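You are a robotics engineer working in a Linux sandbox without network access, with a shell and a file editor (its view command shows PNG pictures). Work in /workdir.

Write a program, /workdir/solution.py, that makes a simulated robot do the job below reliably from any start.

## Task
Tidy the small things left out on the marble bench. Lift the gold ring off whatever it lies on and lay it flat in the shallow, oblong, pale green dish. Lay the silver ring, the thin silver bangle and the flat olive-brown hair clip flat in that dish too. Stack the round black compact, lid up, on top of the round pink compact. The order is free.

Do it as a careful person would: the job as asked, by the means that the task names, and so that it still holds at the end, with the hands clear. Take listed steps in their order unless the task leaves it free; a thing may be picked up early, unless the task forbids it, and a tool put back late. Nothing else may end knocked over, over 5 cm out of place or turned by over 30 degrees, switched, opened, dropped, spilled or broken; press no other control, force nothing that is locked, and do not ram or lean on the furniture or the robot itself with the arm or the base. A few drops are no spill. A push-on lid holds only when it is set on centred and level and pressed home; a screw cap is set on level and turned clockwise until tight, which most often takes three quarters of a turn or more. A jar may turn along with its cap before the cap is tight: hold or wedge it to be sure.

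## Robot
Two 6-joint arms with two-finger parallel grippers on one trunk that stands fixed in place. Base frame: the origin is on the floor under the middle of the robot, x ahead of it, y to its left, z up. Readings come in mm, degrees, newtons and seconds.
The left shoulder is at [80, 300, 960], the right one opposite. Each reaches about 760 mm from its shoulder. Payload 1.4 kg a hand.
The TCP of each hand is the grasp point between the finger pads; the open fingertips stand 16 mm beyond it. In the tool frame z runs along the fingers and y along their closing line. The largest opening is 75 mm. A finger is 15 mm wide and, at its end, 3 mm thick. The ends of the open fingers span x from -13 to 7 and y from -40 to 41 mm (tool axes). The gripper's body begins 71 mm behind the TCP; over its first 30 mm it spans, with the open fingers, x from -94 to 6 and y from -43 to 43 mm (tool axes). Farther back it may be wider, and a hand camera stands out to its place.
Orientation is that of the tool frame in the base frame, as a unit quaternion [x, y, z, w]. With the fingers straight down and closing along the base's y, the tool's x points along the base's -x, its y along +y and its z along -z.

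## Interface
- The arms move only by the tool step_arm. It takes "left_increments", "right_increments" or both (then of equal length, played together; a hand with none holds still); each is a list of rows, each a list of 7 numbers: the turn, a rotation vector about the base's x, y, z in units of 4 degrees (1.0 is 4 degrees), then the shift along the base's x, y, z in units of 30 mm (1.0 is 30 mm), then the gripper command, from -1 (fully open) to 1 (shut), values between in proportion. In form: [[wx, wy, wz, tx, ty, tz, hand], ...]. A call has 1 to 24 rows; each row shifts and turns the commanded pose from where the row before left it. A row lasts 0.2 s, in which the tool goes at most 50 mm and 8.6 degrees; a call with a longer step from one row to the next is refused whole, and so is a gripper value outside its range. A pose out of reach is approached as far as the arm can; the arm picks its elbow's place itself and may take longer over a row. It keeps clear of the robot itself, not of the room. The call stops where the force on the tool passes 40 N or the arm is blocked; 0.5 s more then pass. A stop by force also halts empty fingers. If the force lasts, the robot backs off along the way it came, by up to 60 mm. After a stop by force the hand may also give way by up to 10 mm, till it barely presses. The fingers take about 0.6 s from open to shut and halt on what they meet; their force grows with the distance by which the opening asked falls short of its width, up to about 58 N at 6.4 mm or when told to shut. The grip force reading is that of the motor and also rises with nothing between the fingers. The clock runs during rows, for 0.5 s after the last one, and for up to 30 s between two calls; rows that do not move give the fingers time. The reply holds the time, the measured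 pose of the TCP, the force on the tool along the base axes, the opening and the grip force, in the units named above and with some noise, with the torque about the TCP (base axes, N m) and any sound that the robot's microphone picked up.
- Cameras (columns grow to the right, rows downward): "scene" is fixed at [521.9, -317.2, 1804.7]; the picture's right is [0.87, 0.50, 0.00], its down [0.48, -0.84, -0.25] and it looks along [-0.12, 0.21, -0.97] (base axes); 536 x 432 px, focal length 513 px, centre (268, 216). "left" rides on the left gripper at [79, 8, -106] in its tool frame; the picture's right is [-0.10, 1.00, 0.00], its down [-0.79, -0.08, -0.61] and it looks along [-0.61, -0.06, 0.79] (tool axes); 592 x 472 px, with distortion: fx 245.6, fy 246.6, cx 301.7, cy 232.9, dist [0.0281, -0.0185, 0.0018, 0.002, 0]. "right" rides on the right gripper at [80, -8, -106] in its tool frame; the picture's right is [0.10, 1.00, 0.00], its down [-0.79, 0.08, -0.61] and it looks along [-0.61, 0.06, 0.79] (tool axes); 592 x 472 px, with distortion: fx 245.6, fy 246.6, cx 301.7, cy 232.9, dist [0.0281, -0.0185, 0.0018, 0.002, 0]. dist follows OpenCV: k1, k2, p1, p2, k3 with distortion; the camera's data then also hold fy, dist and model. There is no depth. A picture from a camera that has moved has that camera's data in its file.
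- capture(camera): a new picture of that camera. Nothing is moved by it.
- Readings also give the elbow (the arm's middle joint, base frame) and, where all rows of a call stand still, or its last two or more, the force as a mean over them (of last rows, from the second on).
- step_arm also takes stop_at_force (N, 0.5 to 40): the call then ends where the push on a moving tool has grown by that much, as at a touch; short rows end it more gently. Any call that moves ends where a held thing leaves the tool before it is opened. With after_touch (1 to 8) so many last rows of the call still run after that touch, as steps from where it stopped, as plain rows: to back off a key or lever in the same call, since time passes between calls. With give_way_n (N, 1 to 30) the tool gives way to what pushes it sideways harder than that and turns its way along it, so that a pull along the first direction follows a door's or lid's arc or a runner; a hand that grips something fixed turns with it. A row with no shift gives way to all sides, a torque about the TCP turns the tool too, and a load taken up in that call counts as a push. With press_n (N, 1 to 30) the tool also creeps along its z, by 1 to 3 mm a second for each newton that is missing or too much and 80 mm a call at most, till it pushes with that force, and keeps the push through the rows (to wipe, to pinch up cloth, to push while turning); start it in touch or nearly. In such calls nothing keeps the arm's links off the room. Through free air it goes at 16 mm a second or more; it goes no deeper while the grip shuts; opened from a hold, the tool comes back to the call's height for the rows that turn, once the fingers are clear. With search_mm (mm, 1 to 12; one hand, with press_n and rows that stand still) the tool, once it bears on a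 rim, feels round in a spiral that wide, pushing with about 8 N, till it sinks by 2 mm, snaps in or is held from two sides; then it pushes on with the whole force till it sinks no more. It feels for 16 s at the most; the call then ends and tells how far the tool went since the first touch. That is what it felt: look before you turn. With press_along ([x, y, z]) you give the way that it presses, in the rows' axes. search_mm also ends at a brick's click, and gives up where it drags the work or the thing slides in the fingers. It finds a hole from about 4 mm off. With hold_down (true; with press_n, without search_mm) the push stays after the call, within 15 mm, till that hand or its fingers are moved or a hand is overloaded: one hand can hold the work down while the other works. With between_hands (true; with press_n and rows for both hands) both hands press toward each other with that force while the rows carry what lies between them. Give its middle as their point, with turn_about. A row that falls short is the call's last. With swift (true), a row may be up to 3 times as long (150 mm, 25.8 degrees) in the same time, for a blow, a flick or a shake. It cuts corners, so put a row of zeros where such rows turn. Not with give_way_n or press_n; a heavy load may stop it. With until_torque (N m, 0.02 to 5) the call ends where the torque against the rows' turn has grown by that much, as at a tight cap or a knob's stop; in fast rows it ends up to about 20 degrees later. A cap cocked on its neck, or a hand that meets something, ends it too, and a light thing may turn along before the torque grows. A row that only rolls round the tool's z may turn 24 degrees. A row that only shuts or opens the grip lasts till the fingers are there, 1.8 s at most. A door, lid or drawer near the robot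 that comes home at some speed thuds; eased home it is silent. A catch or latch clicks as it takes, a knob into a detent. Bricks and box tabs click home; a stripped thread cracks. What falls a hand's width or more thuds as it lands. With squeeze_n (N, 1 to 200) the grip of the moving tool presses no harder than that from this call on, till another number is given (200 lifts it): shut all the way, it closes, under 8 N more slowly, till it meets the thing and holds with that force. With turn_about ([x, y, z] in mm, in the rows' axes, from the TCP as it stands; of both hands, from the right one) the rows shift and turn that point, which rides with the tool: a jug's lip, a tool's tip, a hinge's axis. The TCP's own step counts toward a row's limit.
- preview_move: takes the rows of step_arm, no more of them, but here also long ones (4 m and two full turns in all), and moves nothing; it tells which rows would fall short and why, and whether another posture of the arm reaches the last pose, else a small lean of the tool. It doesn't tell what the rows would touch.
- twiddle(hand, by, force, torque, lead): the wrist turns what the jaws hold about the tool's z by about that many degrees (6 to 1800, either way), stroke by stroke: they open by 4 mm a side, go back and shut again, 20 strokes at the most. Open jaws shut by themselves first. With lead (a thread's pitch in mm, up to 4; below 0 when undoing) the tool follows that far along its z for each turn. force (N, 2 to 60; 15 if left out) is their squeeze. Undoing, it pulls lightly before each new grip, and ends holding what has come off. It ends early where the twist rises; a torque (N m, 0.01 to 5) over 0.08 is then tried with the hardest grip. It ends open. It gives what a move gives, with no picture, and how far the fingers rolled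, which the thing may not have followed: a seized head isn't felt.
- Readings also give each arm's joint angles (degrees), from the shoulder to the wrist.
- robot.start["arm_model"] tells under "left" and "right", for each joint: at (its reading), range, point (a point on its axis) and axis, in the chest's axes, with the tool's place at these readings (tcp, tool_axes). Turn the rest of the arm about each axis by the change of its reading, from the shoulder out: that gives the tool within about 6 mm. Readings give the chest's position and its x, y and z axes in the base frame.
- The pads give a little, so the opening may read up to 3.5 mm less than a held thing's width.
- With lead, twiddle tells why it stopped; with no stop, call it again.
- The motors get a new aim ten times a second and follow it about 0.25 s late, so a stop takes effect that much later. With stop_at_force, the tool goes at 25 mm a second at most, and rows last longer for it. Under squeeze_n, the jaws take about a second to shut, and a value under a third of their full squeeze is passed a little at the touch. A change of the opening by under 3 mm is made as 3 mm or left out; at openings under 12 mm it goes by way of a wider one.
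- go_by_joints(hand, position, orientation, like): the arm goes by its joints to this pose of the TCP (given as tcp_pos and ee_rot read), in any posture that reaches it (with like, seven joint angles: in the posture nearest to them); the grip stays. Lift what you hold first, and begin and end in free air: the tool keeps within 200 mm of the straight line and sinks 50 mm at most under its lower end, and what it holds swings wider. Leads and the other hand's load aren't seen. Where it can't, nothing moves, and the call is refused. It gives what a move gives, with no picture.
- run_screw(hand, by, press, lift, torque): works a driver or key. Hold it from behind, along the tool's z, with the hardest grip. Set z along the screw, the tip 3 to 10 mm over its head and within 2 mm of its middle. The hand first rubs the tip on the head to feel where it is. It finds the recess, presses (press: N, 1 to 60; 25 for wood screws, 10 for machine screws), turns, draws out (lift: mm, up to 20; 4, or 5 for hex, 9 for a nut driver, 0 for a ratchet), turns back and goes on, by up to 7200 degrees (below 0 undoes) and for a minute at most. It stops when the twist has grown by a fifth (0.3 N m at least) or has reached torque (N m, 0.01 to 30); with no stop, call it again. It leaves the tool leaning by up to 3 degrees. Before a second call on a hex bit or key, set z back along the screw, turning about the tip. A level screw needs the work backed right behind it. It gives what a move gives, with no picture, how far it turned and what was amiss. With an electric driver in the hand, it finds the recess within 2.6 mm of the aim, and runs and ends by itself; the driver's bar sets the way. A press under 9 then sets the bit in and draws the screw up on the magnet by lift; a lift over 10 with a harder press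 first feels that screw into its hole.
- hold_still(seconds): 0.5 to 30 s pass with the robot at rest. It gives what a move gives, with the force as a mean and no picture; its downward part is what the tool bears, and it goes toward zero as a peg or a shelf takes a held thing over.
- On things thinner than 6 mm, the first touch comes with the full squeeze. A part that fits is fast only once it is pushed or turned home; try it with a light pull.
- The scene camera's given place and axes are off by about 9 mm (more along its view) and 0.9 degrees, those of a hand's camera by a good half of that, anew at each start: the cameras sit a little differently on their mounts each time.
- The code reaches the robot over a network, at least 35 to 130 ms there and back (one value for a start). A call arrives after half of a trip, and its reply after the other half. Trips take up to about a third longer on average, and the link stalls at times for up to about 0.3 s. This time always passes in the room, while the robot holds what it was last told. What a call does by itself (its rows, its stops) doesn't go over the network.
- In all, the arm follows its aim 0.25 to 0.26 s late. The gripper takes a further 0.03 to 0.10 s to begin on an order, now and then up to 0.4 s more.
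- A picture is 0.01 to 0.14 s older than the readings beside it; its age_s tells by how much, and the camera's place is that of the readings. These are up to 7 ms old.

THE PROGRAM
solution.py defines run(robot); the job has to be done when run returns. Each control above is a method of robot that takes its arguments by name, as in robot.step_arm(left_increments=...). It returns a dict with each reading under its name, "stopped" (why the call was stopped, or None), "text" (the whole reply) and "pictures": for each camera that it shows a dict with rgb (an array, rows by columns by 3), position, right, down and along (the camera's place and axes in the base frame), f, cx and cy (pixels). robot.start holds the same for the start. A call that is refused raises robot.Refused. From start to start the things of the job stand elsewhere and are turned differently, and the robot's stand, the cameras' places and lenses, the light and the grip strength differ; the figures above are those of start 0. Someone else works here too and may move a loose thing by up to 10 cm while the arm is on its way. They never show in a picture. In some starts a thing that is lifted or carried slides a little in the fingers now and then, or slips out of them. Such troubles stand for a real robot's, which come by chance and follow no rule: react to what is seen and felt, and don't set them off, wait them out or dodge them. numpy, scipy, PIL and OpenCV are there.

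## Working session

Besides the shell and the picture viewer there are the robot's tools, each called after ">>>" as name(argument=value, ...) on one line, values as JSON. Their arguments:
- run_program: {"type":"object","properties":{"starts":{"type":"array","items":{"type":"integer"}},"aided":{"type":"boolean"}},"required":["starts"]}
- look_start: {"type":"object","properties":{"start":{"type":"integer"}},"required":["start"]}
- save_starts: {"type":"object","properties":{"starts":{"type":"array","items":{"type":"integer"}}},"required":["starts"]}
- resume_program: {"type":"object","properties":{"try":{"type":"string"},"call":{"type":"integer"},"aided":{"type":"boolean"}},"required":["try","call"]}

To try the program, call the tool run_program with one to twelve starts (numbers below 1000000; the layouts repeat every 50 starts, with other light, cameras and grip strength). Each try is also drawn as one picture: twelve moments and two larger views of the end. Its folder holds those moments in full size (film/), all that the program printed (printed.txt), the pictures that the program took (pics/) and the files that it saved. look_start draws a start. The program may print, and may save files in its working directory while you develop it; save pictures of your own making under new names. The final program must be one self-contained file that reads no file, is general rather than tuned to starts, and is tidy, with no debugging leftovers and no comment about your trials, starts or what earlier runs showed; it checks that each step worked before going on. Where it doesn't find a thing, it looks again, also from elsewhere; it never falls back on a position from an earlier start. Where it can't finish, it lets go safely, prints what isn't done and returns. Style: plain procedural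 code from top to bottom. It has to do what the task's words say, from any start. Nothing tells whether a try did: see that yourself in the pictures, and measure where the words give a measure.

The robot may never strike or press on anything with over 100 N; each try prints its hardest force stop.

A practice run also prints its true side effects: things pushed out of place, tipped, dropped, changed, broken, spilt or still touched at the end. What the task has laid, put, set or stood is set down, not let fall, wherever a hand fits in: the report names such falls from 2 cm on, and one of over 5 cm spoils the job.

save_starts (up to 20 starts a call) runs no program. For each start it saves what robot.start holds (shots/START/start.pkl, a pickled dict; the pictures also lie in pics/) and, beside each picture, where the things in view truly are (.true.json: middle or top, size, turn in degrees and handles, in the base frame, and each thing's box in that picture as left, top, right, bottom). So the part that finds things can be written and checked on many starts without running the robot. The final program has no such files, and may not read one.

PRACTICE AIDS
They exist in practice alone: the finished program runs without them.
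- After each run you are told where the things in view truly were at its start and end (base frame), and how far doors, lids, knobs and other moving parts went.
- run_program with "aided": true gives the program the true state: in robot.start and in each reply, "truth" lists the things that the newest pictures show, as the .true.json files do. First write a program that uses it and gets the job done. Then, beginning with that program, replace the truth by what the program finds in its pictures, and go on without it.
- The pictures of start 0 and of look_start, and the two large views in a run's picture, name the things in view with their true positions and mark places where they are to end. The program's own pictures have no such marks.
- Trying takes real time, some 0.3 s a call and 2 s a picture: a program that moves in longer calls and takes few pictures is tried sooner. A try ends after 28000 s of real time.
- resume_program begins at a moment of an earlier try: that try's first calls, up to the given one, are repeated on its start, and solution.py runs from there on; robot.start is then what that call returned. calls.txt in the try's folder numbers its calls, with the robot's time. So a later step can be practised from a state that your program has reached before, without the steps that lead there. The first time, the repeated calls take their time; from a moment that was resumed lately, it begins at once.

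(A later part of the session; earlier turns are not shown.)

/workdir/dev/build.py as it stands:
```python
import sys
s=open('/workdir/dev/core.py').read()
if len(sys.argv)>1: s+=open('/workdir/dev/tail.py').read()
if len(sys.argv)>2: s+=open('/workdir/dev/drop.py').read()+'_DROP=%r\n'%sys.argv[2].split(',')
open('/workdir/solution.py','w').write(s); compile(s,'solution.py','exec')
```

```bash
cd /workdir; sed -n 1220,1540p dev/core.py; cat dev/drop.py; cat dev/tail.py
```

```text
            costs += 0.5 * np.maximum(0, 12 - apart) + 0.3 * np.maximum(0, 7 - within)
        else:
            other = "clip" if name == "bangle" else "bangle"
            if is_done(world, other):
                end = -np.sign(in_frame_of(goal, world.at[other])[0])
            else:
                end = np.sign(in_frame_of(goal, arm.base)[0])
            inner_end = (end * in_frame_of(goal, outline(name, poses)[0])[0]).min(-1)
            costs += 0.2 * (DISH_ROOM[0] - 2 * THINGS[name]["half"][1] - inner_end)
    usable = np.isfinite(costs)
    return poses[usable], headings[usable], costs[usable]


def choose_destination(world, move, places):
    """Note the best of these places in the move, and give its cost."""
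    poses, headings, costs = places
    if not len(poses):
        return np.inf
    opening = min(move.width + 7, FULL_OPENING)
    costs = costs + stance_costs(world, move, poses[:, :3], headings, move.lean + move.topple, opening)
    move.place, move.place_heading = poses[costs.argmin()], headings[costs.argmin()]
    return costs.min()


def grips(arm, name, pose):
    """Ways to grip a thing, each with the hand's headings and a cost. Twist is the thing's yaw from the heading,
    inset how far short of its middle it is held, and topple the change of lean that lays it over from its edge."""
    long, short = THINGS[name]["half"]

    def grip(headings, width, twist=0.0, inset=0.0, topple=0.0, cost=0.0):
        return SimpleNamespace(headings=headings, width=width, twist=twist, inset=inset, topple=topple, cost=cost,
                               opening=min(max(width, 12) + 13, FULL_OPENING))

    if is_round(name):
        return [grip(heading_to(arm, pose) + np.radians(np.arange(-90, 91, 15 if is_flat(pose) else 5)), 2 * short)]
    ways = []
    for twist in (0, np.pi):
        ways.append(grip(pose[3:4] - twist, 8.0 if pose[6] else 2 * short, twist, cost=25 * (pose[6] != 0)))
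        if is_flat(pose):
            ways.append(grip(pose[3:4] - twist, 2 * short, twist, inset=16, cost=3))
    for twist in (-np.pi / 2, np.pi / 2):
        ways.append(grip(pose[3:4] - twist, 2 * long, twist, topple=0.8 * np.sin(pose[6]) * np.sin(twist), cost=6))
    return ways


def askew(pose, headings, width):
    """How far below a leaning thing's middle the lower finger has to take it, at these headings."""
    return np.abs(level(headings + np.pi / 2)[..., :2] @ pose[4:6]) * width / 2


def plan_move(world, name, arms, relay_to=None):
    """The best way for one of these arms to take a thing to its goal, or to a free place on the bench
    where another is to take it on; or None. The hand leans alike at both ends, unless it topples the thing."""
    pose, best = world.at[name], SimpleNamespace(cost=np.inf)
    for arm in arms:
        fit_errors(arm, *as_read(arm, pose[:3] + UP * 30, tool_axes(heading_to(arm, pose), 0.5)))
        tried = np.array([heading for what, hand, heading in world.misses if (what, hand) == (name, arm.name)])
        for grip in grips(arm, name, pose):
            places, lower = None, askew(pose, grip.headings, grip.width)
            for degrees in (22, 28, 33, 37, 40, 43, 46, 49, 52, 12, 2):
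                move = SimpleNamespace(**vars(grip), name=name, arm=arm, lean=np.radians(degrees), relay_to=relay_to)
                if not -0.06 < move.lean + move.topple < 0.92:
                    continue
                costs = stance_costs(world, move, pose[:3] - UP * lower[:, None], grip.headings, move.lean, grip.opening)
                costs += 2.5 * lower + 3 * (np.abs(wrapped(grip.headings[:, None] - tried)) < 0.2).sum(1)
                move.cost += costs.min() + 0.12 * abs(degrees - 22) + 0.6 * max(0, degrees - 43)
                move.pick_heading = grip.headings[costs.argmin()]
                if move.cost < best.cost:
                    places = places or destinations(world, move)
                    move.cost += choose_destination(world, move, places)
                    best = move if move.cost < best.cost else best
    return best if np.isfinite(best.cost) else None


def plan(world, name):
    """A direct move if there is a fair one, else one that brings the thing within the other arm's reach.
    A thing that leans or stands on its edge is first laid flat on the bench."""
    arms, goal = [arm for arm in world.arms.values() if arm.calibrated], world.at[goal_of(name)]
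    nearer = min(arms, key=lambda arm: length(goal[:2] - arm.base[:2]))
    if not is_flat(world.at[name]):
        return plan_move(world, name, arms, nearer)
    direct = plan_move(world, name, arms)
    if direct is not None and (direct.cost < 28 or direct.arm is nearer or name in world.relayed):
        return direct
    return plan_move(world, name, [arm for arm in arms if arm is not nearer], nearer) or direct


# ---------------------------------------------------------------- picking and placing

def held_width(world, arm):
    """The width of what the fingers grip; zero if they are empty."""
    width, force = (world.read[arm.name + reading] for reading in ("_gripper_width", "_gripper_force"))
    return width if force > 3 and width > 2.5 else 0.0


def still_there(world, view, name, reach):
    """Look for a thing that is about to be gripped. If it is not seen, it has to be sought anew,
    unless such a search has already found it in this very place."""
    if spot(world, view, name, reach):
        return True
    if name in world.confirmed and length(world.unseen_at.get(name, np.inf) - world.at[name][:2]) < 6:
        return True
    world.unseen_at[name] = world.at[name][:2]
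    forget(world, name)
    return False


def approach(world, move):
    """Bring the open hand close above the thing, checking on the way that it still lies as planned."""
    arm, name, planned = move.arm, move.name, world.at[move.name]
    rise(world, arm, TRAVEL)
    arm.opening = move.opening
    hover(world, arm, planned[:3], move.pick_heading, move.lean, TRAVEL)
    if not still_there(world, look(world, arm), name, 24.0):
        return False
    change = world.at[name] - planned
    turned = wrapped(change[3] if move.topple else 2 * change[3]) / (1 if move.topple else 2)
    if length(change[:2]) > 8 or abs(turned) > 0.17 or length(change[4:]) > 0.16:
        return False
    move.pick_heading += turned
    back, up = (16, 27) if name == "black" else (0, 21 + overhang(name, planned) / 2)
    go(world, arm, grip_point(world, move, back, up), tool_axes(move.pick_heading, move.lean), 12.0)
    return still_there(world, look(world, arm), name, 8.0)


def grip_point(world, move, back, up):
    """The fingertips' place for gripping the thing, drawn back and raised by so much."""
    pose, behind = world.at[move.name], ahead_of_tips(move.lean) + move.inset + back
    return pose[:3] - level(move.pick_heading) * behind + UP * (up - askew(pose, move.pick_heading, move.width))


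def pick_up(world, move):
    """Grip the thing from just above it and lift it. False if the fingers do not hold it then."""
    arm, name, axes = move.arm, move.name, tool_axes(move.pick_heading, move.lean)
    move.origin, tolerance = world.at[name], min(1.5, 0.15 * (move.opening - move.width))
    move.overhang = overhang(name, move.origin)
    if name == "black":
        line_up(world, arm, grip_point(world, move, 16, 22), axes, tolerance)
        for back, up in ((16, 13), (11, 8), (5, 5), (0, 4)):
            go(world, arm, grip_point(world, move, back, up), axes)
        blocked = hand_now(world, arm)[0][2] > move.origin[2] + 10
    else:
        line_up(world, arm, grip_point(world, move, 0, 16), axes, tolerance)
        above = touch_down(world, arm, grip_point(world, move, 0, 0), axes, 2 if move.overhang else 12)
        blocked = above > 0.6 * max(THINGS[name]["tall"])
    tips = hand_now(world, arm)[0]
    move.offset, move.sink = dot(move.origin[:3] - tips, level(move.pick_heading)), tips[2] - move.origin[2]
    if not blocked or any(what == name for what, _, _ in world.misses):
        set_opening(world, arm, 0, squeeze_n=THINGS[name]["squeeze"])
        if max(move.width - (7 if move.width < 30 else 10), 0) < held_width(world, arm) < move.width + 4:
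            world.held = move
            rise(world, arm, max(CARRY, move.origin[2] - BENCH + 16) + move.sink + move.overhang)
            return True
        set_opening(world, arm, move.opening)
    world.misses.append((name, arm.name, move.pick_heading))
    world.fallen.discard(name)
    world.unseen_at.pop(name, None)
    rise(world, arm, TRAVEL)
    return False


def holding_point(move, place, axes, up):
    """The fingertips' place, with the hand along these axes, when the held thing is so high above a place."""
    return place[:3] + np.cross(UP, axes[:, 1]) * move.offset + UP * (move.sink + up)


def carry(world, move, place, axes):
    """Take the held thing to above a place, as low as clears what lies on the way. False if it slipped out."""
    arm, name = move.arm, move.name
    tips, start_axes = hand_now(world, arm)
    way = route(world, arm, tips, holding_point(move, place, axes, 0), ["dish"] * (name == "black"))
    tops = [top_of(other, pose) for other, pose in world.at.items()
            if other != name and outside(other, pose, way).min() < 45]
    way[:, 2] = max([BENCH + CARRY, *(top + 12 for top in tops)]) + move.sink + move.overhang
    if tips[2] < way[0, 2] - 4 and held_width(world, arm):
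        go(world, arm, way[0], start_axes, 7.0)
    arrived = held_width(world, arm) and follow(world, arm, way, axes, 14.0)
    if not arrived and held_width(world, arm):
        rise(world, arm, way[0, 2] - BENCH)
        go(world, arm, way[-1], axes, 7.0)
    world.at[name] = np.r_[hand_now(world, arm)[0] - holding_point(move, 0 * UP, axes, 0), place[3:]]
    return held_width(world, arm) > 0


def let_go(world, move):
    """Open the fingers a little and draw the hand up, clear of the thing."""
    arm = move.arm
    set_opening(world, arm, max(held_width(world, arm), move.width - 2, 10) + 9)
    world.held = None
    tips, axes = hand_now(world, arm)
    go(world, arm, tips + UP * 26 + np.cross(UP, axes[:, 1]) * (10 if move.name == "black" else 0), axes, 5.0)
    tips = hand_now(world, arm)[0]
    go(world, arm, tips + UP * 45 - level(heading_to(arm, tips)) * 20, axes, 12.0, 30.0)


def set_down(world, move, place, axes):
    """Lower the held thing onto a place and let it go there. False if it slipped out before."""
    arm = move.arm
    above = hand_now(world, arm)[0][2] - holding_point(move, place, axes, 0)[2]
    line_up(world, arm, holding_point(move, place, axes, np.clip(above - 4, 12, 26)), axes, 1.3)
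    touch_down(world, arm, holding_point(move, place, axes, 0), axes, 0)
    held = held_width(world, arm) > 0
    world.at[move.name] = np.r_[(hand_now(world, arm)[0] - holding_point(move, 0 * UP, axes, 0))[:2], place[2:]]
    if held:
        world.fallen.discard(move.name)
        let_go(world, move)
    return held


def put_back(world, move):
    """Set the held thing down where it came from. False if it slipped out before."""
    axes = tool_axes(move.pick_heading, move.lean)
    return carry(world, move, move.origin, axes) and set_down(world, move, move.origin, axes)


def deliver(world, move):
    """Carry the held thing to its place, see that the goal is still there, and set the thing down.
    If the goal is gone, the thing is put back. False if it slipped out."""
    goal = goal_of(move.name)
    for _ in range(4):
        axes = tool_axes(move.place_heading, move.lean + move.topple)
        if not carry(world, move, move.place, axes):
            return False
        view, before = look(world, move.arm), world.at[goal]
        if move.relay_to is not None:
            world.relayed.add(move.name)
            return set_down(world, move, move.place, axes)
        if not spot(world, view, goal, 15.0):
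            forget(world, goal)
            review(world, view, [goal])
            if goal not in world.at:
                break
        shift = world.at[goal] - before
        if length(shift[:2]) < 6 and abs(np.sin(shift[3])) < 0.06:
            return set_down(world, move, np.r_[move.place[:2] + shift[:2], move.place[2:]], axes)
        if not np.isfinite(choose_destination(world, move, destinations(world, move))):
            break
    return put_back(world, move)


def shift_thing(world, move):
    """One attempt at a planned move, with a look at what came of it."""
    arm, name = move.arm, move.name
    if not approach(world, move) or not pick_up(world, move):
        return
    if deliver(world, move):
        review(world, look(world, arm), [name, goal_of(name)])
    else:
        world.held = None
        world.fallen.add(name)
        forget(world, name)
        rise(world, arm, TRAVEL)


# ---------------------------------------------------------------- the job

def inspect(world):
    """Look closely at the dish, at the compacts and at what is left out, to see that all lies as thought."""
    for name in THINGS:
        if name in world.at and (name not in JOBS or not is_done(world, name)):
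            names = [name] + [job for job in JOBS if goal_of(job) == name and is_done(world, job)]
            review(world, look_over(world, world.at[name], 95), names)
            if name not in world.confirmed:
                forget(world, name)


def next_move(world, attempts):
    """The move for the first thing that is out of its place and can be moved now, or None.
    A thing that fell into its place is laid down anew, if that is easily done."""
    for name in JOBS:
        done = is_done(world, name)
        if name in world.at and goal_of(name) in world.at and attempts[name] < 10 and (name in world.fallen or not done):
            lids_bare = "gold" in world.confirmed and all(
                pose[2] < BENCH + 16 for other, pose in world.at.items() if other != "black")
            move = plan(world, name) if name != "black" or lids_bare else None
            if move is not None and (move.cost < 25 or not done):
                attempts[name] += 1
                return move
    return None


def tidy(world):
    survey(world)
    for arm in world.arms.values():
        calibrate(world, arm)
    attempts, searches = dict.fromkeys(JOBS, 0), dict.fromkeys(THINGS, 0)
    inspected = False
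    while any(arm.calibrated for arm in world.arms.values()):
        wanted = [name for name in missing(world) if searches[name] < 8]
        if wanted:
            seek(world, wanted[0])
            searches[wanted[0]] += 1 if wanted[0] in world.at else 3
            continue
        move = next_move(world, attempts)
        if move is not None:
            shift_thing(world, move)
        elif inspected:
            return
        else:
            inspect(world)
        inspected = move is None


def run(robot):
    world = SimpleNamespace(robot=robot, read=dict(robot.start), chart=None, at={}, last_seen={}, unseen_at={}, held=None,
                            misses=[], mistaken=[], confirmed=set(), relayed=set(), awry=set(), fallen=set(),
                            arms={hand: describe_arm(robot.start, hand) for hand in SIDES})
    try:
        tidy(world)
    except (robot.Refused, ValueError) as trouble:
        print("The work had to stop:", trouble)
        if world.held is not None:
            put_back(world, world.held)
    for arm in world.arms.values():
        park(world, arm)
    left = [THINGS[name]["label"] for name in JOBS if not is_done(world, name)]
    print("Not done: " + ", ".join(left) if left else "All five things are in their places.")

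# ---- dev stress test: open the fingers once per thing on the way
_follow=follow; _dropped={}
def follow(world,arm,way,axes,step,spare=0.0):
    m=world.held
    if m is None or _dropped.get(m.name,0)>=_DROP.count(m.name) or m.relay_to is not None or length(way[-1]-way[0])<40: return _follow(world,arm,way,axes,step,spare)
    _dropped[m.name]=_dropped.get(m.name,0)+1
    rng=np.random.default_rng(int(abs(way[0,0])*1000)); goal=goal_of(m.name); r=THINGS[m.name]['half'][0]
    fine=np.array([np.interp(np.linspace(0,20,200),np.arange(21),way[:,k]) for k in range(3)]).T
    g=outside(goal,world.at[goal],fine); want=rng.uniform(-.7*r-4,.7*r-2) if m.name!='black' else rng.uniform(-10,28)
    if is_ring(m.name) and rng.random()<.4 and is_done(world,'bangle'): g=outside('bangle',world.at['bangle'],fine); want=rng.uniform(-7,5)
    i=np.argmax(g<want) if (g<want).any() else 190
    if _dropped[m.name]<_DROP.count(m.name): i=int(rng.uniform(.1,.6)*i)
    a0=hand_now(world,arm)[1]; _follow(world,arm,np.linspace(way[0],fine[i],21),turn(turn_of(axes@a0.T)*i/200)@a0,step,spare)
    arm.opening=min(75.,m.width+rng.uniform(4,10)); d=(fine[min(i+5,199)]-fine[max(i-5,0)]); d=unit(d)*rng.uniform(0,5)
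    send(world,arm,np.tile(d,(2,1)),np.zeros((2,3))); world.read.update(world.robot.hold_still(seconds=1)); world.robot.capture(camera='scene')
    _log('!! DROPPED',m.name,'gap %.0f'%want,_tr(m.name)); return False
_run2=run
def run(robot):
    _dropped.clear(); _run2(robot)


# ================= dev tracing =================
import pickle as _pk, time as _tm, traceback as _tb
_out=None; _views=[]; _W=[None]; _calls=[]; _truth=[None]; _n=[0]
def _f(x):
    if isinstance(x,np.ndarray): return '['+' '.join('%.1f'%v for v in x.ravel()[:3])+(' %.0fd'%np.degrees(x[3])+('' if is_flat(x) else ' RISE %.2f,%.2f ROLL %.0f'%(x[4],x[5],np.degrees(x[6]))) if x.shape==(7,) else '')+']'
    if isinstance(x,(float,np.floating)): return '%.2f'%x
    if isinstance(x,tuple): return '('+','.join(_f(v) for v in x)+')'
    return str(x)
def _log(*a):
    print('%5.1f c%d'%(_W[0].read.get('t',0) if _W[0] else 0,_n[0]),*[_f(x) for x in a],file=_out,flush=True)
def _wrap(name,after):
    fn=globals()[name]
    def g(*a,**k):
        if a and hasattr(a[0],'robot'): _W[0]=a[0]
        t=_tm.process_time(); r=fn(*a,**k); after(r,_tm.process_time()-t,*a,**k); return r
    globals()[name]=g
_fit=[0]
def _a_fine(r,t,*a): _fit[0]=r[0]
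def _keep(v,tag):
    d={k:x for k,x in vars(v).items() if k in('place','axes','focal','centre','lens','close')}
    d.update(tag=tag,call=_n[0],rgb=_last[0],free=v.free.astype(np.uint8),at=dict(_W[0].at),truth=_truth[0],finds=[]); v.dev=d; v.no=len(_views); _views.append(d)
def _a_look(v,t,w,arm):
    _keep(v,arm.name); tips,ax=as_true(arm,*read_pose(w.read,arm.name)); v.dev.update(tips=tips,tool=ax,width=w.read[arm.name+'_gripper_width'])
    _log('look',v.no,arm.name[0],'fit',_fit[0],'n',len(arm.sightings),'tips',tips,'roll %.1f'%np.degrees(ax[2,1]),'scale %.3f'%arm.errors[-1],'cpu',t)
def _a_find(r,t,w,v,name,near=None,reach=12):
    if not hasattr(v,'dev'): _keep(v,'scene')
    if name in('pink','dish') and 'black' in w.at: v=without(v,'black',w.at['black'])
    v.dev['finds'].append((name,near,r))
    sc=(float(edge_scores(v,name,r[None],1.8)[0]),float(likeness(v,name,r)),float(stands_free(w,v,name,r))) if r is not None else ''
    _log('  find',name,'v%d'%v.no,r,sc,'ALL' if near is None else ('d '+_f((r-near)[:2]) if r is not None else 'near '+_f(near)))
def _a_plan(m,t,w,name):
    _log('PLAN',name,*((m.arm.name,'cost',m.cost,'lean %.0f'%np.degrees(m.lean),'w',m.width,'in',m.inset,'pick %.0f'%np.degrees(m.pick_heading),'place',m.place,'h %.0f'%np.degrees(m.place_heading),'RELAY' if m.relay_to else '','TOPPLE %.1f'%m.topple if m.topple else '','cpu',t) if m else ('NONE',)))
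def _a_steer(r,t,w,arm,tips,axes,*a):
    r=tips-hand_now(w,arm)[0]
    _log('    go z %.1f'%(tips[2]-BENCH),'elb %.0f'%w.read[arm.name+'_joint angles'][3],'miss fwd %.1f side %.1f up %.1f'%(-dot(r,np.cross(UP,axes[:,1])),dot(r,axes[:,1]),r[2]),'F',w.read[arm.name+'_force'])
class _Robot:
    def __init__(s,r): s.r=r; s.start=r.start; s.Refused=r.Refused
    def __getattr__(s,n):
        def f(**k):
            r=getattr(s.r,n)(**k); _n[0]+=1
            if n=='capture': _last[0]=r['pictures'][k['camera']]['rgb']
            if r.get('truth'): _truth[0]=[t for t in r['truth'] if t['name'] in('gold ring','silver ring','bangle','hair clip','powder compact','jewellery dish')]
            _calls.append((n,k,{a:b for a,b in r.items() if a not in('pictures','truth')},_truth[0]))
            if r.get('stopped') or 'out of reach' in r['text']: _log('!!',r.get('stopped'),[l[:150] for l in r['text'].split('\n') if 'reach' in l])
            for l in r['text'].split('\n'):
                if 'sound' in l or 'heard' in l: _log('!!',l)
            return r
        return f
_last=[None]
_wrap('fine_match',_a_fine); _wrap('look',_a_look); _wrap('find',_a_find); _wrap('plan',_a_plan); _wrap('go',_a_steer)
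_wrap('measure_fingertips',lambda r,t,arm,*a:_log('tips',arm.name,None if r is None else r+arm.camera_place))
_wrap('touch_down',lambda r,t,w,arm,tips,axes,feel:_log('  touch',r,'miss fwd %.1f side %.1f'%(-dot(tips-hand_now(w,arm)[0],np.cross(UP,axes[:,1])),dot(tips-hand_now(w,arm)[0],axes[:,1])),w.read[arm.name+'_force']))
_wrap('set_opening',lambda r,t,w,arm,o,**k:_log('  opening',float(o),'->',w.read[arm.name+'_gripper_width'],w.read[arm.name+'_gripper_force']))
_wrap('pick_up',lambda r,t,w,m:_log('PICK',m.name,r,w.read[m.arm.name+'_gripper_width'],'z',hand_now(w,m.arm)[0][2]-BENCH))
_wrap('deliver',lambda r,t,w,m:_log('PUT',m.name,r))
_wrap('approach',lambda r,t,w,m:r or _log('APPROACH failed',m.name))
_wrap('seek',lambda r,t,w,n:_log('SEEK',n,w.at.get(n)))
_wrap('inspect',lambda r,t,w:_log('INSPECT done:',[n for n in JOBS if is_done(w,n)],'missing',missing(w)))
_wrap('survey',lambda r,t,w:_log('SURVEY done:',[n for n in JOBS if is_done(w,n)],'missing',[n for n in THINGS if n not in w.at],'cpu',t))
def _tr(name):
    T=_truth[0]
    if not T: return ''
    key=dict(gold='gold ring',silver='silver ring',clip='hair clip',bangle='bangle',black='powder compact')[name]
    return ' '.join('T%s y%.0f tilt%s'%([int(v) for v in t['centre']],t['yaw'],t.get('tilt')) for t in T if t['name']==key and 'centre' in t)
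_wrap('pick_up',lambda r,t,w,m:_log('     ',_tr(m.name)))
_wrap('carry',lambda r,t,w,m,*a:_log('  carry',r,'w',w.read[m.arm.name+'_gripper_width'],_tr(m.name)))
_wrap('deliver',lambda r,t,w,m:_log('     ',_tr(m.name)))
_run=run
def run(robot):
    global _out
    _out=open('trace.txt','w'); _views.clear(); _calls.clear(); _n[0]=0; _W[0]=None
    try: _run(_Robot(robot))
    except Exception: _out.write(_tb.format_exc()); print(_tb.format_exc()[-600:])
    w=_W[0]
    _pk.dump(dict(views=_views,calls=_calls,start={k:v for k,v in robot.start.items() if k!='pictures'},at=w and w.at,edge=w and w.chart and w.chart.edge,
                  arms=w and {h:{k:v for k,v in vars(a).items()} for h,a in w.arms.items()}),open('views.pkl','wb'))
    _out.close()
```

```bash
cd /workdir; python3 dev/build.py; tail -5 solution.py; ls runs | tail -5; cat dev/chk.py; cat dev/ev.sh
```

```text
            put_back(world, world.held)
    for arm in world.arms.values():
        park(world, arm)
    left = [THINGS[name]["label"] for name in JOBS if not is_done(world, name)]
    print("Not done: " + ", ".join(left) if left else "All five things are in their places.")
019_start5
019_start9
020_start52
020_start58
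020_start67
# end-state margins and anomalies of aided dev runs: chk.py RUNNO
from lib import *; import re,os
for p in sorted(glob.glob(f'/workdir/runs/{sys.argv[1]}_start*'),key=lambda p:int(p.split('start')[1])):
    run=os.path.basename(p); D=load(run); last={}; comp=[]
    for n,k,r,T in D['calls']:
        for t in T or []:
            if 'centre' in t and t['name']!='powder compact': last[t['name']]=t
        c=[t for t in T or [] if t['name']=='powder compact']
        if len(c)==2: comp=c
    tr=open(p+'/trace.txt').read(); s=run[4:]
    if last:
        P=lambda t:np.array([*t['centre'],np.radians(t['yaw']),0,0,0]); K=dict(bangle='bangle',clip='hair clip',silver='silver ring',gold='gold ring')
        w=SimpleNamespace(at={'dish':P(last['jewellery dish']),**{a:P(last[b]) for a,b in K.items()}})
        s+=' '+' '.join('%s %.0f/%.0f%s'%(a[0],room_in_dish(w,a,w.at[a][None])[0],room_from_others(w,a,w.at[a][None])[0],'' if last[b]['tilt']%178<3 and last[b]['centre'][2]<859.5 else ' TILT%d z%d'%(last[b]['tilt'],last[b]['centre'][2])) for a,b in K.items())
        s+=' stack %.1f dz %.0f'%(length((P(comp[0])-P(comp[1]))[:2]),abs(P(comp[0])[2]-P(comp[1])[2]))
    fits=[float(x) for x in re.findall(r' fit (\S+)',tr)]; F=max(length(np.array(r[h+'_force'])) for n,k,r,T in D['calls'] if n=='step_arm' for h in('left','right'))
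    s+=' | fit %.2f F %.0f'%(min(fits),F)
    ev=[re.sub(r'\s+',' ',l[6:])[:34] for l in tr.split('\n') if re.search(r'!!|SEEK|False$|PICK \w+ False|failed|NONE|Error|RELAY',l)]
    print(s,*[e.replace('stopped in row','stop') for e in ev if 'SEEK' not in e or 'None' in e],sep=' ; ')
#!/bin/bash
# events of a run: dev/ev.sh RUN
grep -E 'PLAN|PICK \w+ False|PUT \w+ False|SEEK|APPROACH|!! [^s]|!! stop|INSPECT|Trace|Error|line [0-9]' runs/$1/trace.txt | sed -E 's/^ *[0-9.]+ //; s/cpu [0-9.]+//; s/ +/ /g; s/([0-9]{2})\.[0-9]+/\1/g; s/ in 0.00//; s/the held thing left.*/slip/; s/stopped in row//' | cut -c1-130
```

>>> run_program(starts=[53,60])

```text
start 53: the program ran to its end; ended at 288 s after 174 calls; force stops 0; side effects: none; picture: runs/021_start53/film.png
truly, at the start (base frame, mm): gold ring middle [450.0, 30.0, 871.0], turned -90.0 degrees; jewellery dish top [565.0, -30.0, 854.0], turned -90.0 degrees; silver ring middle [465.0, -221.0, 853.0], turned -159.0 degrees; bangle middle [446.0, -138.0, 854.0], turned -149.0 degrees; hair clip middle [466.0, 253.0, 854.0], turned -127.0 degrees; powder compact middle [599.0, 190.0, 855.0], turned -119.0 degrees; powder compact middle [450.0, 30.0, 855.0], turned -90.0 degrees; compact lid middle [450.0, 30.0, 865.0], turned to -0.0 degrees (shut 0.0, open 115.0); hair clip jaw middle [464.0, 251.0, 857.0], turned to -0.0 degrees (shut 0.0, open 28.0); jewellery dish middle [565.0, -30.0, 858.0], turned -90.0 degrees; sponge middle [720.0, -260.0, 866.0]; face cloth middle [757.0, -442.0, 853.0], its own corners [[658.0, -338.0, 853.0], [652.0, -536.0, 853.0], [851.0, -542.0, 853.0], [857.0, -345.0, 853.0]], 100% lying open; compact lid middle [599.0, 190.0, 865.0], turned to -0.0 degrees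 (shut 0.0, open 115.0); dental drawer middle [567.0, -615.0, 697.0], slid to 0.0 (shut 0.0, open 336.0); rechargeable battery middle [822.0, -212.0, 875.0], turned 50.0 degrees
truly, at the end (base frame, mm): gold ring middle [587.0, -10.0, 857.0], turned -82.0 degrees; jewellery dish top [565.0, -30.0, 854.0], turned -90.0 degrees; silver ring middle [569.0, -55.0, 857.0], turned -149.0 degrees; bangle middle [568.0, -54.0, 858.0], turned -135.0 degrees; hair clip middle [566.0, 17.0, 858.0], turned -178.0 degrees; powder compact middle [449.0, 30.0, 873.0], turned -142.0 degrees; powder compact middle [450.0, 30.0, 855.0], turned -90.0 degrees
truly, parts that move: compact lid turns from 0 (shut) to 115 (open) degrees: -0 at the start, -0 to -0 on the way, -0 at the end; hair clip jaw turns from 0 (shut) to 28 (open) degrees: -0 at the start, -0 to -0 on the way, -0 at the end; compact lid turns from 0 (shut) to 115 (open) degrees: -0 at the start, -0 to -0 on the way, -0 at the end; dental drawer slides from 0 (shut) to 336 (open) mm: 0 at the start, 0 to 0 on the way, 0 at the end; compact lid turns from 0 (shut) to 115 (open) degrees: -0 at the start, -0 to -0 on the way, -0 at the end; Sunday lid turns from 0 (shut) to 120 (open) degrees: -0 at the start, -0 to -0 on the way, -0 at the end; electric toothbrush button slides from 0 (shut) to 2 (open) mm: -0 at the start, -0 to -0 on the way, -0 at the end; Saturday lid turns from 0 (shut) to 120 (open) degrees: -0 at the start, -0 to -0 on the way, -0 at the end
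All five things are in their places.

start 60: the program ran to its end; ended at 274 s after 168 calls; force stops 0; side effects: none; picture: runs/021_start60/film.png
truly, at the start (base frame, mm): gold ring middle [400.0, -20.0, 871.0], turned -90.0 degrees; jewellery dish top [515.0, -80.0, 854.0], turned -90.0 degrees; silver ring middle [366.0, -184.0, 853.0], turned 174.0 degrees; bangle middle [617.0, -220.0, 854.0], turned 92.0 degrees; hair clip middle [451.0, 198.0, 854.0], turned 25.0 degrees; powder compact middle [435.0, 110.0, 855.0], turned -81.0 degrees; powder compact middle [400.0, -20.0, 855.0], turned -90.0 degrees; compact lid middle [400.0, -20.0, 865.0], turned to -0.0 degrees (shut 0.0, open 115.0); hair clip jaw middle [453.0, 199.0, 857.0], turned to -0.0 degrees (shut 0.0, open 28.0); compact lid middle [435.0, 110.0, 865.0], turned to -0.0 degrees (shut 0.0, open 115.0); jewellery dish middle [515.0, -80.0, 858.0], turned -90.0 degrees; Sunday lid middle [447.0, 546.0, 876.0], turned to -0.0 degrees (shut 0.0, open 120.0); Saturday lid middle [447.0, 581.0, 876.0], turned to -0.0 degrees (shut 0.0, open 120.0); travel bottle cap middle [660.0, 230.0, 968.0], turned -80.0 degrees; Friday lid middle [447.0, 615.0, 876.0], turned to -0.0 degrees (shut 0.0, open 120.0); travel bottle middle [660.0, 230.0, 911.0], turned -80.0 degrees
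truly, at the end (base frame, mm): gold ring middle [502.0, -55.0, 857.0], turned -57.0 degrees; jewellery dish top [515.0, -80.0, 854.0], turned -90.0 degrees; silver ring middle [509.0, -110.0, 857.0], turned 171.0 degrees; bangle middle [510.0, -107.0, 858.0], turned 156.0 degrees; hair clip middle [506.0, -32.0, 858.0], turned -7.0 degrees; powder compact middle [402.0, -22.0, 873.0], turned -98.0 degrees; powder compact middle [403.0, -21.0, 855.0], turned -90.0 degrees
truly, parts that move: compact lid turns from 0 (shut) to 115 (open) degrees: -0 at the start, -0 to -0 on the way, -0 at the end; hair clip jaw turns from 0 (shut) to 28 (open) degrees: -0 at the start, -0 to -0 on the way, -0 at the end; compact lid turns from 0 (shut) to 115 (open) degrees: -0 at the start, -0 to -0 on the way, -0 at the end; Sunday lid turns from 0 (shut) to 120 (open) degrees: -0 at the start, -0 to -0 on the way, -0 at the end; Saturday lid turns from 0 (shut) to 120 (open) degrees: -0 at the start, -0 to -0 on the way, -0 at the end; Friday lid turns from 0 (shut) to 120 (open) degrees: -0 at the start, -0 to -0 on the way, -0 at the end; Thursday lid turns from 0 (shut) to 120 (open) degrees: -0 at the start, -0 to -0 on the way, -0 at the end; Wednesday lid turns from 0 (shut) to 120 (open) degrees: -0 at the start, -0 to -0 on the way, -0 at the end
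All five things are in their places.
```

```bash
cd /workdir; cmp dev/core.py solution.py && echo same; for r in 020_start52 020_start58 020_start67; do echo == $r; dev/ev.sh $r | head -70; done
```

```text
same
== 020_start52
c16 PLAN bangle right cost 1.85 lean 28 w 66 pick 15 place [517 -73 854 44d] h 44 
c43 PLAN clip right cost 5.44 lean 43 w 12 pick 415 place [524 1.4 854 3d] h 3 
c49 APPROACH failed clip
c56 SEEK clip [427 112 850 56d]
c56 PLAN clip right cost 4.98 lean 37 w 12 pick 56 place [515 1.5 854 4d] h 4 
c76 !! DROPPED clip gap -18 T[456, 79, 854] y34 tilt0
c76 PUT clip False
c84 SEEK clip [462 63 850 34d]
c84 PLAN clip right cost 4.92 lean 37 w 12 pick 34 place [514 1.9 854 4d] h 4 
c105 !! DROPPED clip gap 18 T[452, 49, 867] y22 tilt126
c105 PUT clip False
c113 SEEK clip [457 31 860 16d RISE -0.39,-0.10 ROLL 0]
c113 PLAN clip right cost 35 lean 33 w 12 pick 16 place [402 -220 850 13d] h 13 RELAY 
c117 APPROACH failed clip
c117 PLAN clip right cost 55 lean 28 w 8.00 pick 13 place [402 -220 850 13d] h 13 RELAY 
c120 APPROACH failed clip
c120 PLAN clip right cost 42 lean 49 w 12 pick 21 place [402 -220 850 13d] h 13 RELAY 
c123 APPROACH failed clip
c126 SEEK clip [456 31 860 20d RISE -0.40,0.00 ROLL 90]
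c126 PLAN clip right cost 59 lean 28 w 8.00 pick 20 place [402 -220 850 13d] h 13 RELAY 
c129 APPROACH failed clip
c129 PLAN clip right cost 54 lean 28 w 8.00 pick 23 place [402 -220 850 13d] h 13 RELAY 
c162 PLAN clip right cost 40 lean 2 w 60 pick -74 place [402 -220 850 103d] h 13 RELAY TOPPLE 0.8 
c189 PLAN clip left cost 8.54 lean 43 w 12 pick -80 place [515 1.1 854 192d] h 12 
c213 !! DROPPED clip gap -14 T[492, -55, 865] y-176 tilt13
c213 PUT clip False
c220 SEEK clip [497 -69 860 182d RISE -0.24,0.06 ROLL 0]
c220 PLAN bangle left cost 2.95 lean 37 w 66 pick -39 place [522 -18 854 -53d] h -53 
c249 PLAN silver left cost 1.29 lean 28 w 23 pick -58 place [521 -15 854 -25d] h -25 
c268 !! DROPPED silver gap -9 T[365, -131, 853] y59 tilt0
c268 PUT silver False
c275 SEEK silver [370 -145 850 0d]
c275 PLAN silver left cost 1.25 lean 28 w 23 pick -55 place [521 -15 854 -25d] h -25 
c296 !! DROPPED silver gap -4 T[411, -53, 853] y-78 tilt180
c296 PUT silver False
c303 SEEK silver [416 -67 850 0d]
c303 PLAN silver left cost 1.32 lean 33 w 23 pick -46 place [529 -21 854 -34d] h -34 
c323 !! DROPPED silver gap 4 T[442, -14, 853] y133 tilt0
c323 PUT silver False
c330 SEEK silver [448 -29 850 0d]
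c330 PLAN silver left cost 1.94 lean 33 w 23 pick -25 place [529 -21 854 -34d] h -34 
c336 APPROACH failed silver
c343 SEEK silver [448 -29 850 0d]
c343 PLAN silver left cost 1.69 lean 28 w 23 pick -25 place [521 -15 854 -25d] h -25 
c372 PLAN gold left cost 2.63 lean 43 w 22 pick -40 place [540 -91 854 -39d] h -39 
c391 !! DROPPED gold gap 3 T[412, 20, 871] y-90 tilt0
c391 PUT gold False
c396 SEEK gold [418 4.4 868 0d]
c396 PLAN gold left cost 2.98 lean 43 w 22 pick -40 place [539 -93 854 -48d] h -48 
c415 !! DROPPED gold gap -8 T[486, -19, 862] y-21 tilt146
c415 PUT gold False
c423 SEEK gold [777 -229 850 0d]
c423 PLAN gold NONE
c423 PLAN black left cost 0.00 lean 22 w 70 pick -15 place [406 12 868 -40d] h -40 
c448 PLAN gold NONE
c461 INSPECT done: ['bangle', 'clip', 'silver', 'black'] missing []
c461 PLAN gold NONE
== 020_start58
c18 PLAN bangle right cost 2.98 lean 37 w 66 pick 3 place [554 -58 854 44d] h 44 
c47 PLAN clip left cost 26 lean 40 w 60 pick 408 place [552 2.8 854 -151d] h -61 
c55 APPROACH failed clip
c60 SEEK clip [429 141 850 335d]
c60 PLAN clip left cost 5.02 lean 40 w 12 pick 335 place [546 14 854 -0d] h -0 
c77 !! DROPPED clip gap 13 T[470, 113, 856] y-30 tilt91
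c77 PUT clip False
c82 SEEK clip [458 111 850 330d RISE 0.00,0.00 ROLL -90]
c82 PLAN clip left cost 43 lean 2 w 60 pick 420 place [414 -124 850 -140d] h -50 RELAY TOPPLE 0.8 
c112 PLAN clip right cost 14 lean 40 w 12 pick -316 place [546 14 854 195d] h 15 
c132 !! DROPPED clip gap 15 T[461, -81, 854] y-148 tilt0
c132 PUT clip False
c137 SEEK clip [451 -82 850 211d]
c137 PLAN clip right cost 8.58 lean 43 w 12 in 16 pick 31 place [547 16 854 183d] h 3 
c155 !! DROPPED clip gap -19 T[552, 12, 858] y-175 tilt0
c155 PUT clip False
c160 SEEK clip [544 9.9 854 185d]
c160 PLAN clip left cost 5.76 lean 43 w 12 pick 5 place [547 15 854 180d] h -0 
c189 PLAN silver right cost 1.75 lean 33 w 23 pick 17 place [545 -62 854 35d] h 35 
c208 !! DROPPED silver gap -3 T[489, -151, 855] y171 tilt175
c208 PUT silver False
c213 SEEK silver [477 -154 850 0d]
c213 PLAN silver right cost 2.20 lean 33 w 23 pick 49 place [547 -59 854 26d] h 26 
c230 !! DROPPED silver gap -6 T[495, -146, 853] y169 tilt180
c230 PUT silver False
c235 SEEK silver [483 -147 850 0d]
c235 PLAN silver right cost 2.17 lean 33 w 23 pick 50 place [547 -59 854 26d] h 26 
c253 !! DROPPED silver gap -5 T[537, -90, 865] y161 tilt90
c253 PUT silver False
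c260 SEEK silver [520 -92 854 0d]
c260 PLAN silver right cost 22 lean 33 w 23 pick -21 place [547 -59 854 26d] h 26 
c263 APPROACH failed silver
c263 PLAN silver right cost 3.10 lean 33 w 23 pick 70 place [547 -59 854 26d] h 26 
c266 APPROACH failed silver
c266 PLAN silver left cost 53 lean 49 w 23 pick -71 place [366 -88 850 -82d] h -82 RELAY 
c271 APPROACH failed silver
c271 PLAN bangle right cost 9.11 lean 37 w 66 pick 41 place [556 -41 854 27d] h 27 
c301 PLAN silver right cost 7.83 lean 37 w 23 pick 54 place [553 -41 854 28d] h 28 
c304 APPROACH failed silver
c309 SEEK silver [527 -92 854 0d]
c309 PLAN silver right cost 8.04 lean 37 w 23 pick 9 place [553 -41 854 28d] h 28 
c312 APPROACH failed silver
c312 PLAN silver right cost 52 lean 28 w 23 pick -1 place [426 -220 850 12d] h 12 RELAY 
c329 PICK silver False 35 z 68
c329 PLAN silver right cost 50 lean 37 w 23 pick -32 place [426 -220 850 12d] h 12 RELAY 
c332 APPROACH failed silver
c340 SEEK silver [527 -90 854 0d]
c340 PLAN gold right cost 1.80 lean 37 w 22 pick 41 place [554 -42 854 28d] h 28 
c359 !! DROPPED gold gap 1 T[463, 24, 871] y-92 tilt0
c359 PUT gold False
c364 SEEK gold [452 22 868 0d]
c364 PLAN gold right cost 1.81 lean 37 w 22 pick 39 place [554 -41 854 28d] h 28 
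c381 !! DROPPED gold gap -1 T[537, -12, 862] y-135 tilt149
c381 PUT gold False
c386 SEEK gold [530 -11 854 0d]
c386 PLAN bangle right cost 10 lean 43 w 66 pick -2 place [559 -53 854 56d] h 56 
c389 APPROACH failed bangle
c389 PLAN bangle left cost 14 lean 49 w 66 pick -49 place [559 -50 854 -65d] h -65 
c419 PLAN gold left cost 21 lean 43 w 22 pick -4 place [557 -42 854 -35d] h -35 
c422 APPROACH failed gold
c422 PLAN gold right cost 2.14 lean 37 w 22 pick 48 place [554 -45 854 18d] h 18 
c427 APPROACH failed gold
c427 PLAN bangle right cost 16 lean 43 w 66 pick -3 place [560 -51 854 71d] h 71 
c455 PLAN gold right cost 19 lean 37 w 22 pick -14 place [559 -51 854 26d] h 26 
c461 APPROACH failed gold
c466 SEEK gold [529 -16 854 0d]
c466 PLAN gold right cost 19 lean 43 w 22 pick -14 place [568 -50 854 26d] h 26 
c469 APPROACH failed gold
c469 PLAN gold right cost 2.24 lean 37 w 22 pick 62 place [559 -53 854 26d] h 26 
c472 APPROACH failed gold
== 020_start67
c18 PLAN bangle right cost 2.93 lean 37 w 66 pick 16 place [576 -46 854 44d] h 44 
c46 PLAN clip left cost 6.95 lean 40 w 12 pick 0 place [567 27 854 170d] h -10 
c67 !! DROPPED clip gap -21 T[560, 66, 854] y172 tilt0
c67 PUT clip False
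c72 SEEK clip [570 76 850 171d]
c72 PLAN clip left cost 10 lean 40 w 12 in 16 pick -9 place [567 30 854 182d] h 2 
c91 !! DROPPED clip gap -1 T[562, 55, 854] y176 tilt0
c91 PUT clip False
c96 SEEK clip [572 64 850 176d]
c96 PLAN clip left cost 72 lean 40 w 12 pick -4 place [450 -88 850 165d] h -15 RELAY 
c128 PLAN bangle right cost 2.64 lean 33 w 66 pick 26 place [432 -194 854 34d] h 34 
c133 APPROACH failed bangle
c138 SEEK bangle [431 -196 854 0d]
c138 PLAN clip right cost 10 lean 22 w 12 pick -15 place [455 -122 854 174d] h -6 
c170 PLAN clip right cost 10 lean 22 w 12 pick -14 place [459 -118 854 174d] h -6 
c202 PLAN bangle right cost 9.77 lean 2 w 66 pick 46 place [437 -188 854 26d] h 26 
c205 APPROACH failed bangle
c205 PLAN clip right cost 16 lean 22 w 12 pick -13 place [459 -116 854 175d] h -5 
c219 PICK clip False 26 z 70
c219 PLAN clip right cost 22 lean 2 w 60 pick 77 place [453 -118 854 160d] h 70 
c222 APPROACH failed clip
c222 PLAN clip right cost 55 lean 2 w 60 pick 436 place [534 -220 850 -80d] h 10 RELAY TOPPLE 0.8 
c256 PLAN clip right cost 8.67 lean 22 w 12 pick -79 place [459 -116 854 175d] h -5 
c273 !! DROPPED clip gap -19 T[465, -157, 865] y128 tilt14
c273 PUT clip False
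c278 SEEK clip [473 -144 860 128d RISE 0.22,-0.12 ROLL 0]
c278 PLAN clip right cost 44 lean 22 w 12 pick -52 place [534 -220 850 190d] h 10 RELAY 
c307 PLAN silver right cost 0.00 lean 22 w 23 pick 35 place [439 -192 854 16d] h 16 
c324 !! DROPPED silver gap -4 T[411, -80, 853] y-106 tilt0
c324 PUT silver False
c331 SEEK silver [420 -67 850 0d]
c331 PLAN silver right cost 1.31 lean 22 w 23 pick 78 place [439 -192 854 16d] h 16 
c338 APPROACH failed silver
c345 SEEK silver [420 -67 850 0d]
c345 PLAN silver right cost 1.77 lean 22 w 23 pick 93 place [434 -193 854 16d] h 16 
c364 !! DROPPED silver gap -2 T[390, -25, 853] y-128 tilt180
c364 PUT silver False
c369 SEEK silver [399 -11 850 0d]
c369 PLAN silver right cost 0.00 lean 22 w 23 pick 40 place [441 -192 854 16d] h 16 
c388 !! DROPPED silver gap 5 T[426, -157, 857] y-114 tilt180
c388 PUT silver False
c393 SEEK silver [433 -144 854 0d]
c393 PLAN silver right cost 2.62 lean 22 w 23 pick 83 place [441 -193 854 16d] h 16 
c421 PLAN gold right cost 0.56 lean 22 w 22 pick 41 place [473 -144 854 21d] h 21 
c439 !! DROPPED gold gap 5 T[457, -58, 853] y-90 tilt0
c439 PUT gold False
c444 SEEK gold [466 -46 850 0d]
c444 PLAN gold right cost 0.00 lean 22 w 22 pick 32 place [473 -144 854 21d] h 21 
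c463 !! DROPPED gold gap -11 T[459, -122, 857] y79 tilt180
c463 PUT gold False
c468 SEEK gold [467 -109 854 0d]
c468 PLAN gold right cost 4.82 lean 33 w 22 pick 70 place [473 -145 854 20d] h 20 
c494 PLAN black left cost 0.00 lean 22 w 70 pick -6 place [461 40 868 -33d] h -33 
c509 !!  7 (left hand): slip
c509 PUT black False
c514 SEEK black [513 249 850 0d]
c514 PLAN black left cost 0.00 lean 22 w 70 pick -6 place [460 39 868 -33d] h -33 
c527 !!  7 (left hand): slip
c527 PUT black False
c532 SEEK black [508 249 850 0d]
c532 PLAN black left cost 0.00 lean 22 w 70 pick -6 place [460 40 868 -33d] h -33 
c567 INSPECT done: ['bangle', 'silver', 'gold', 'black'] missing []
```

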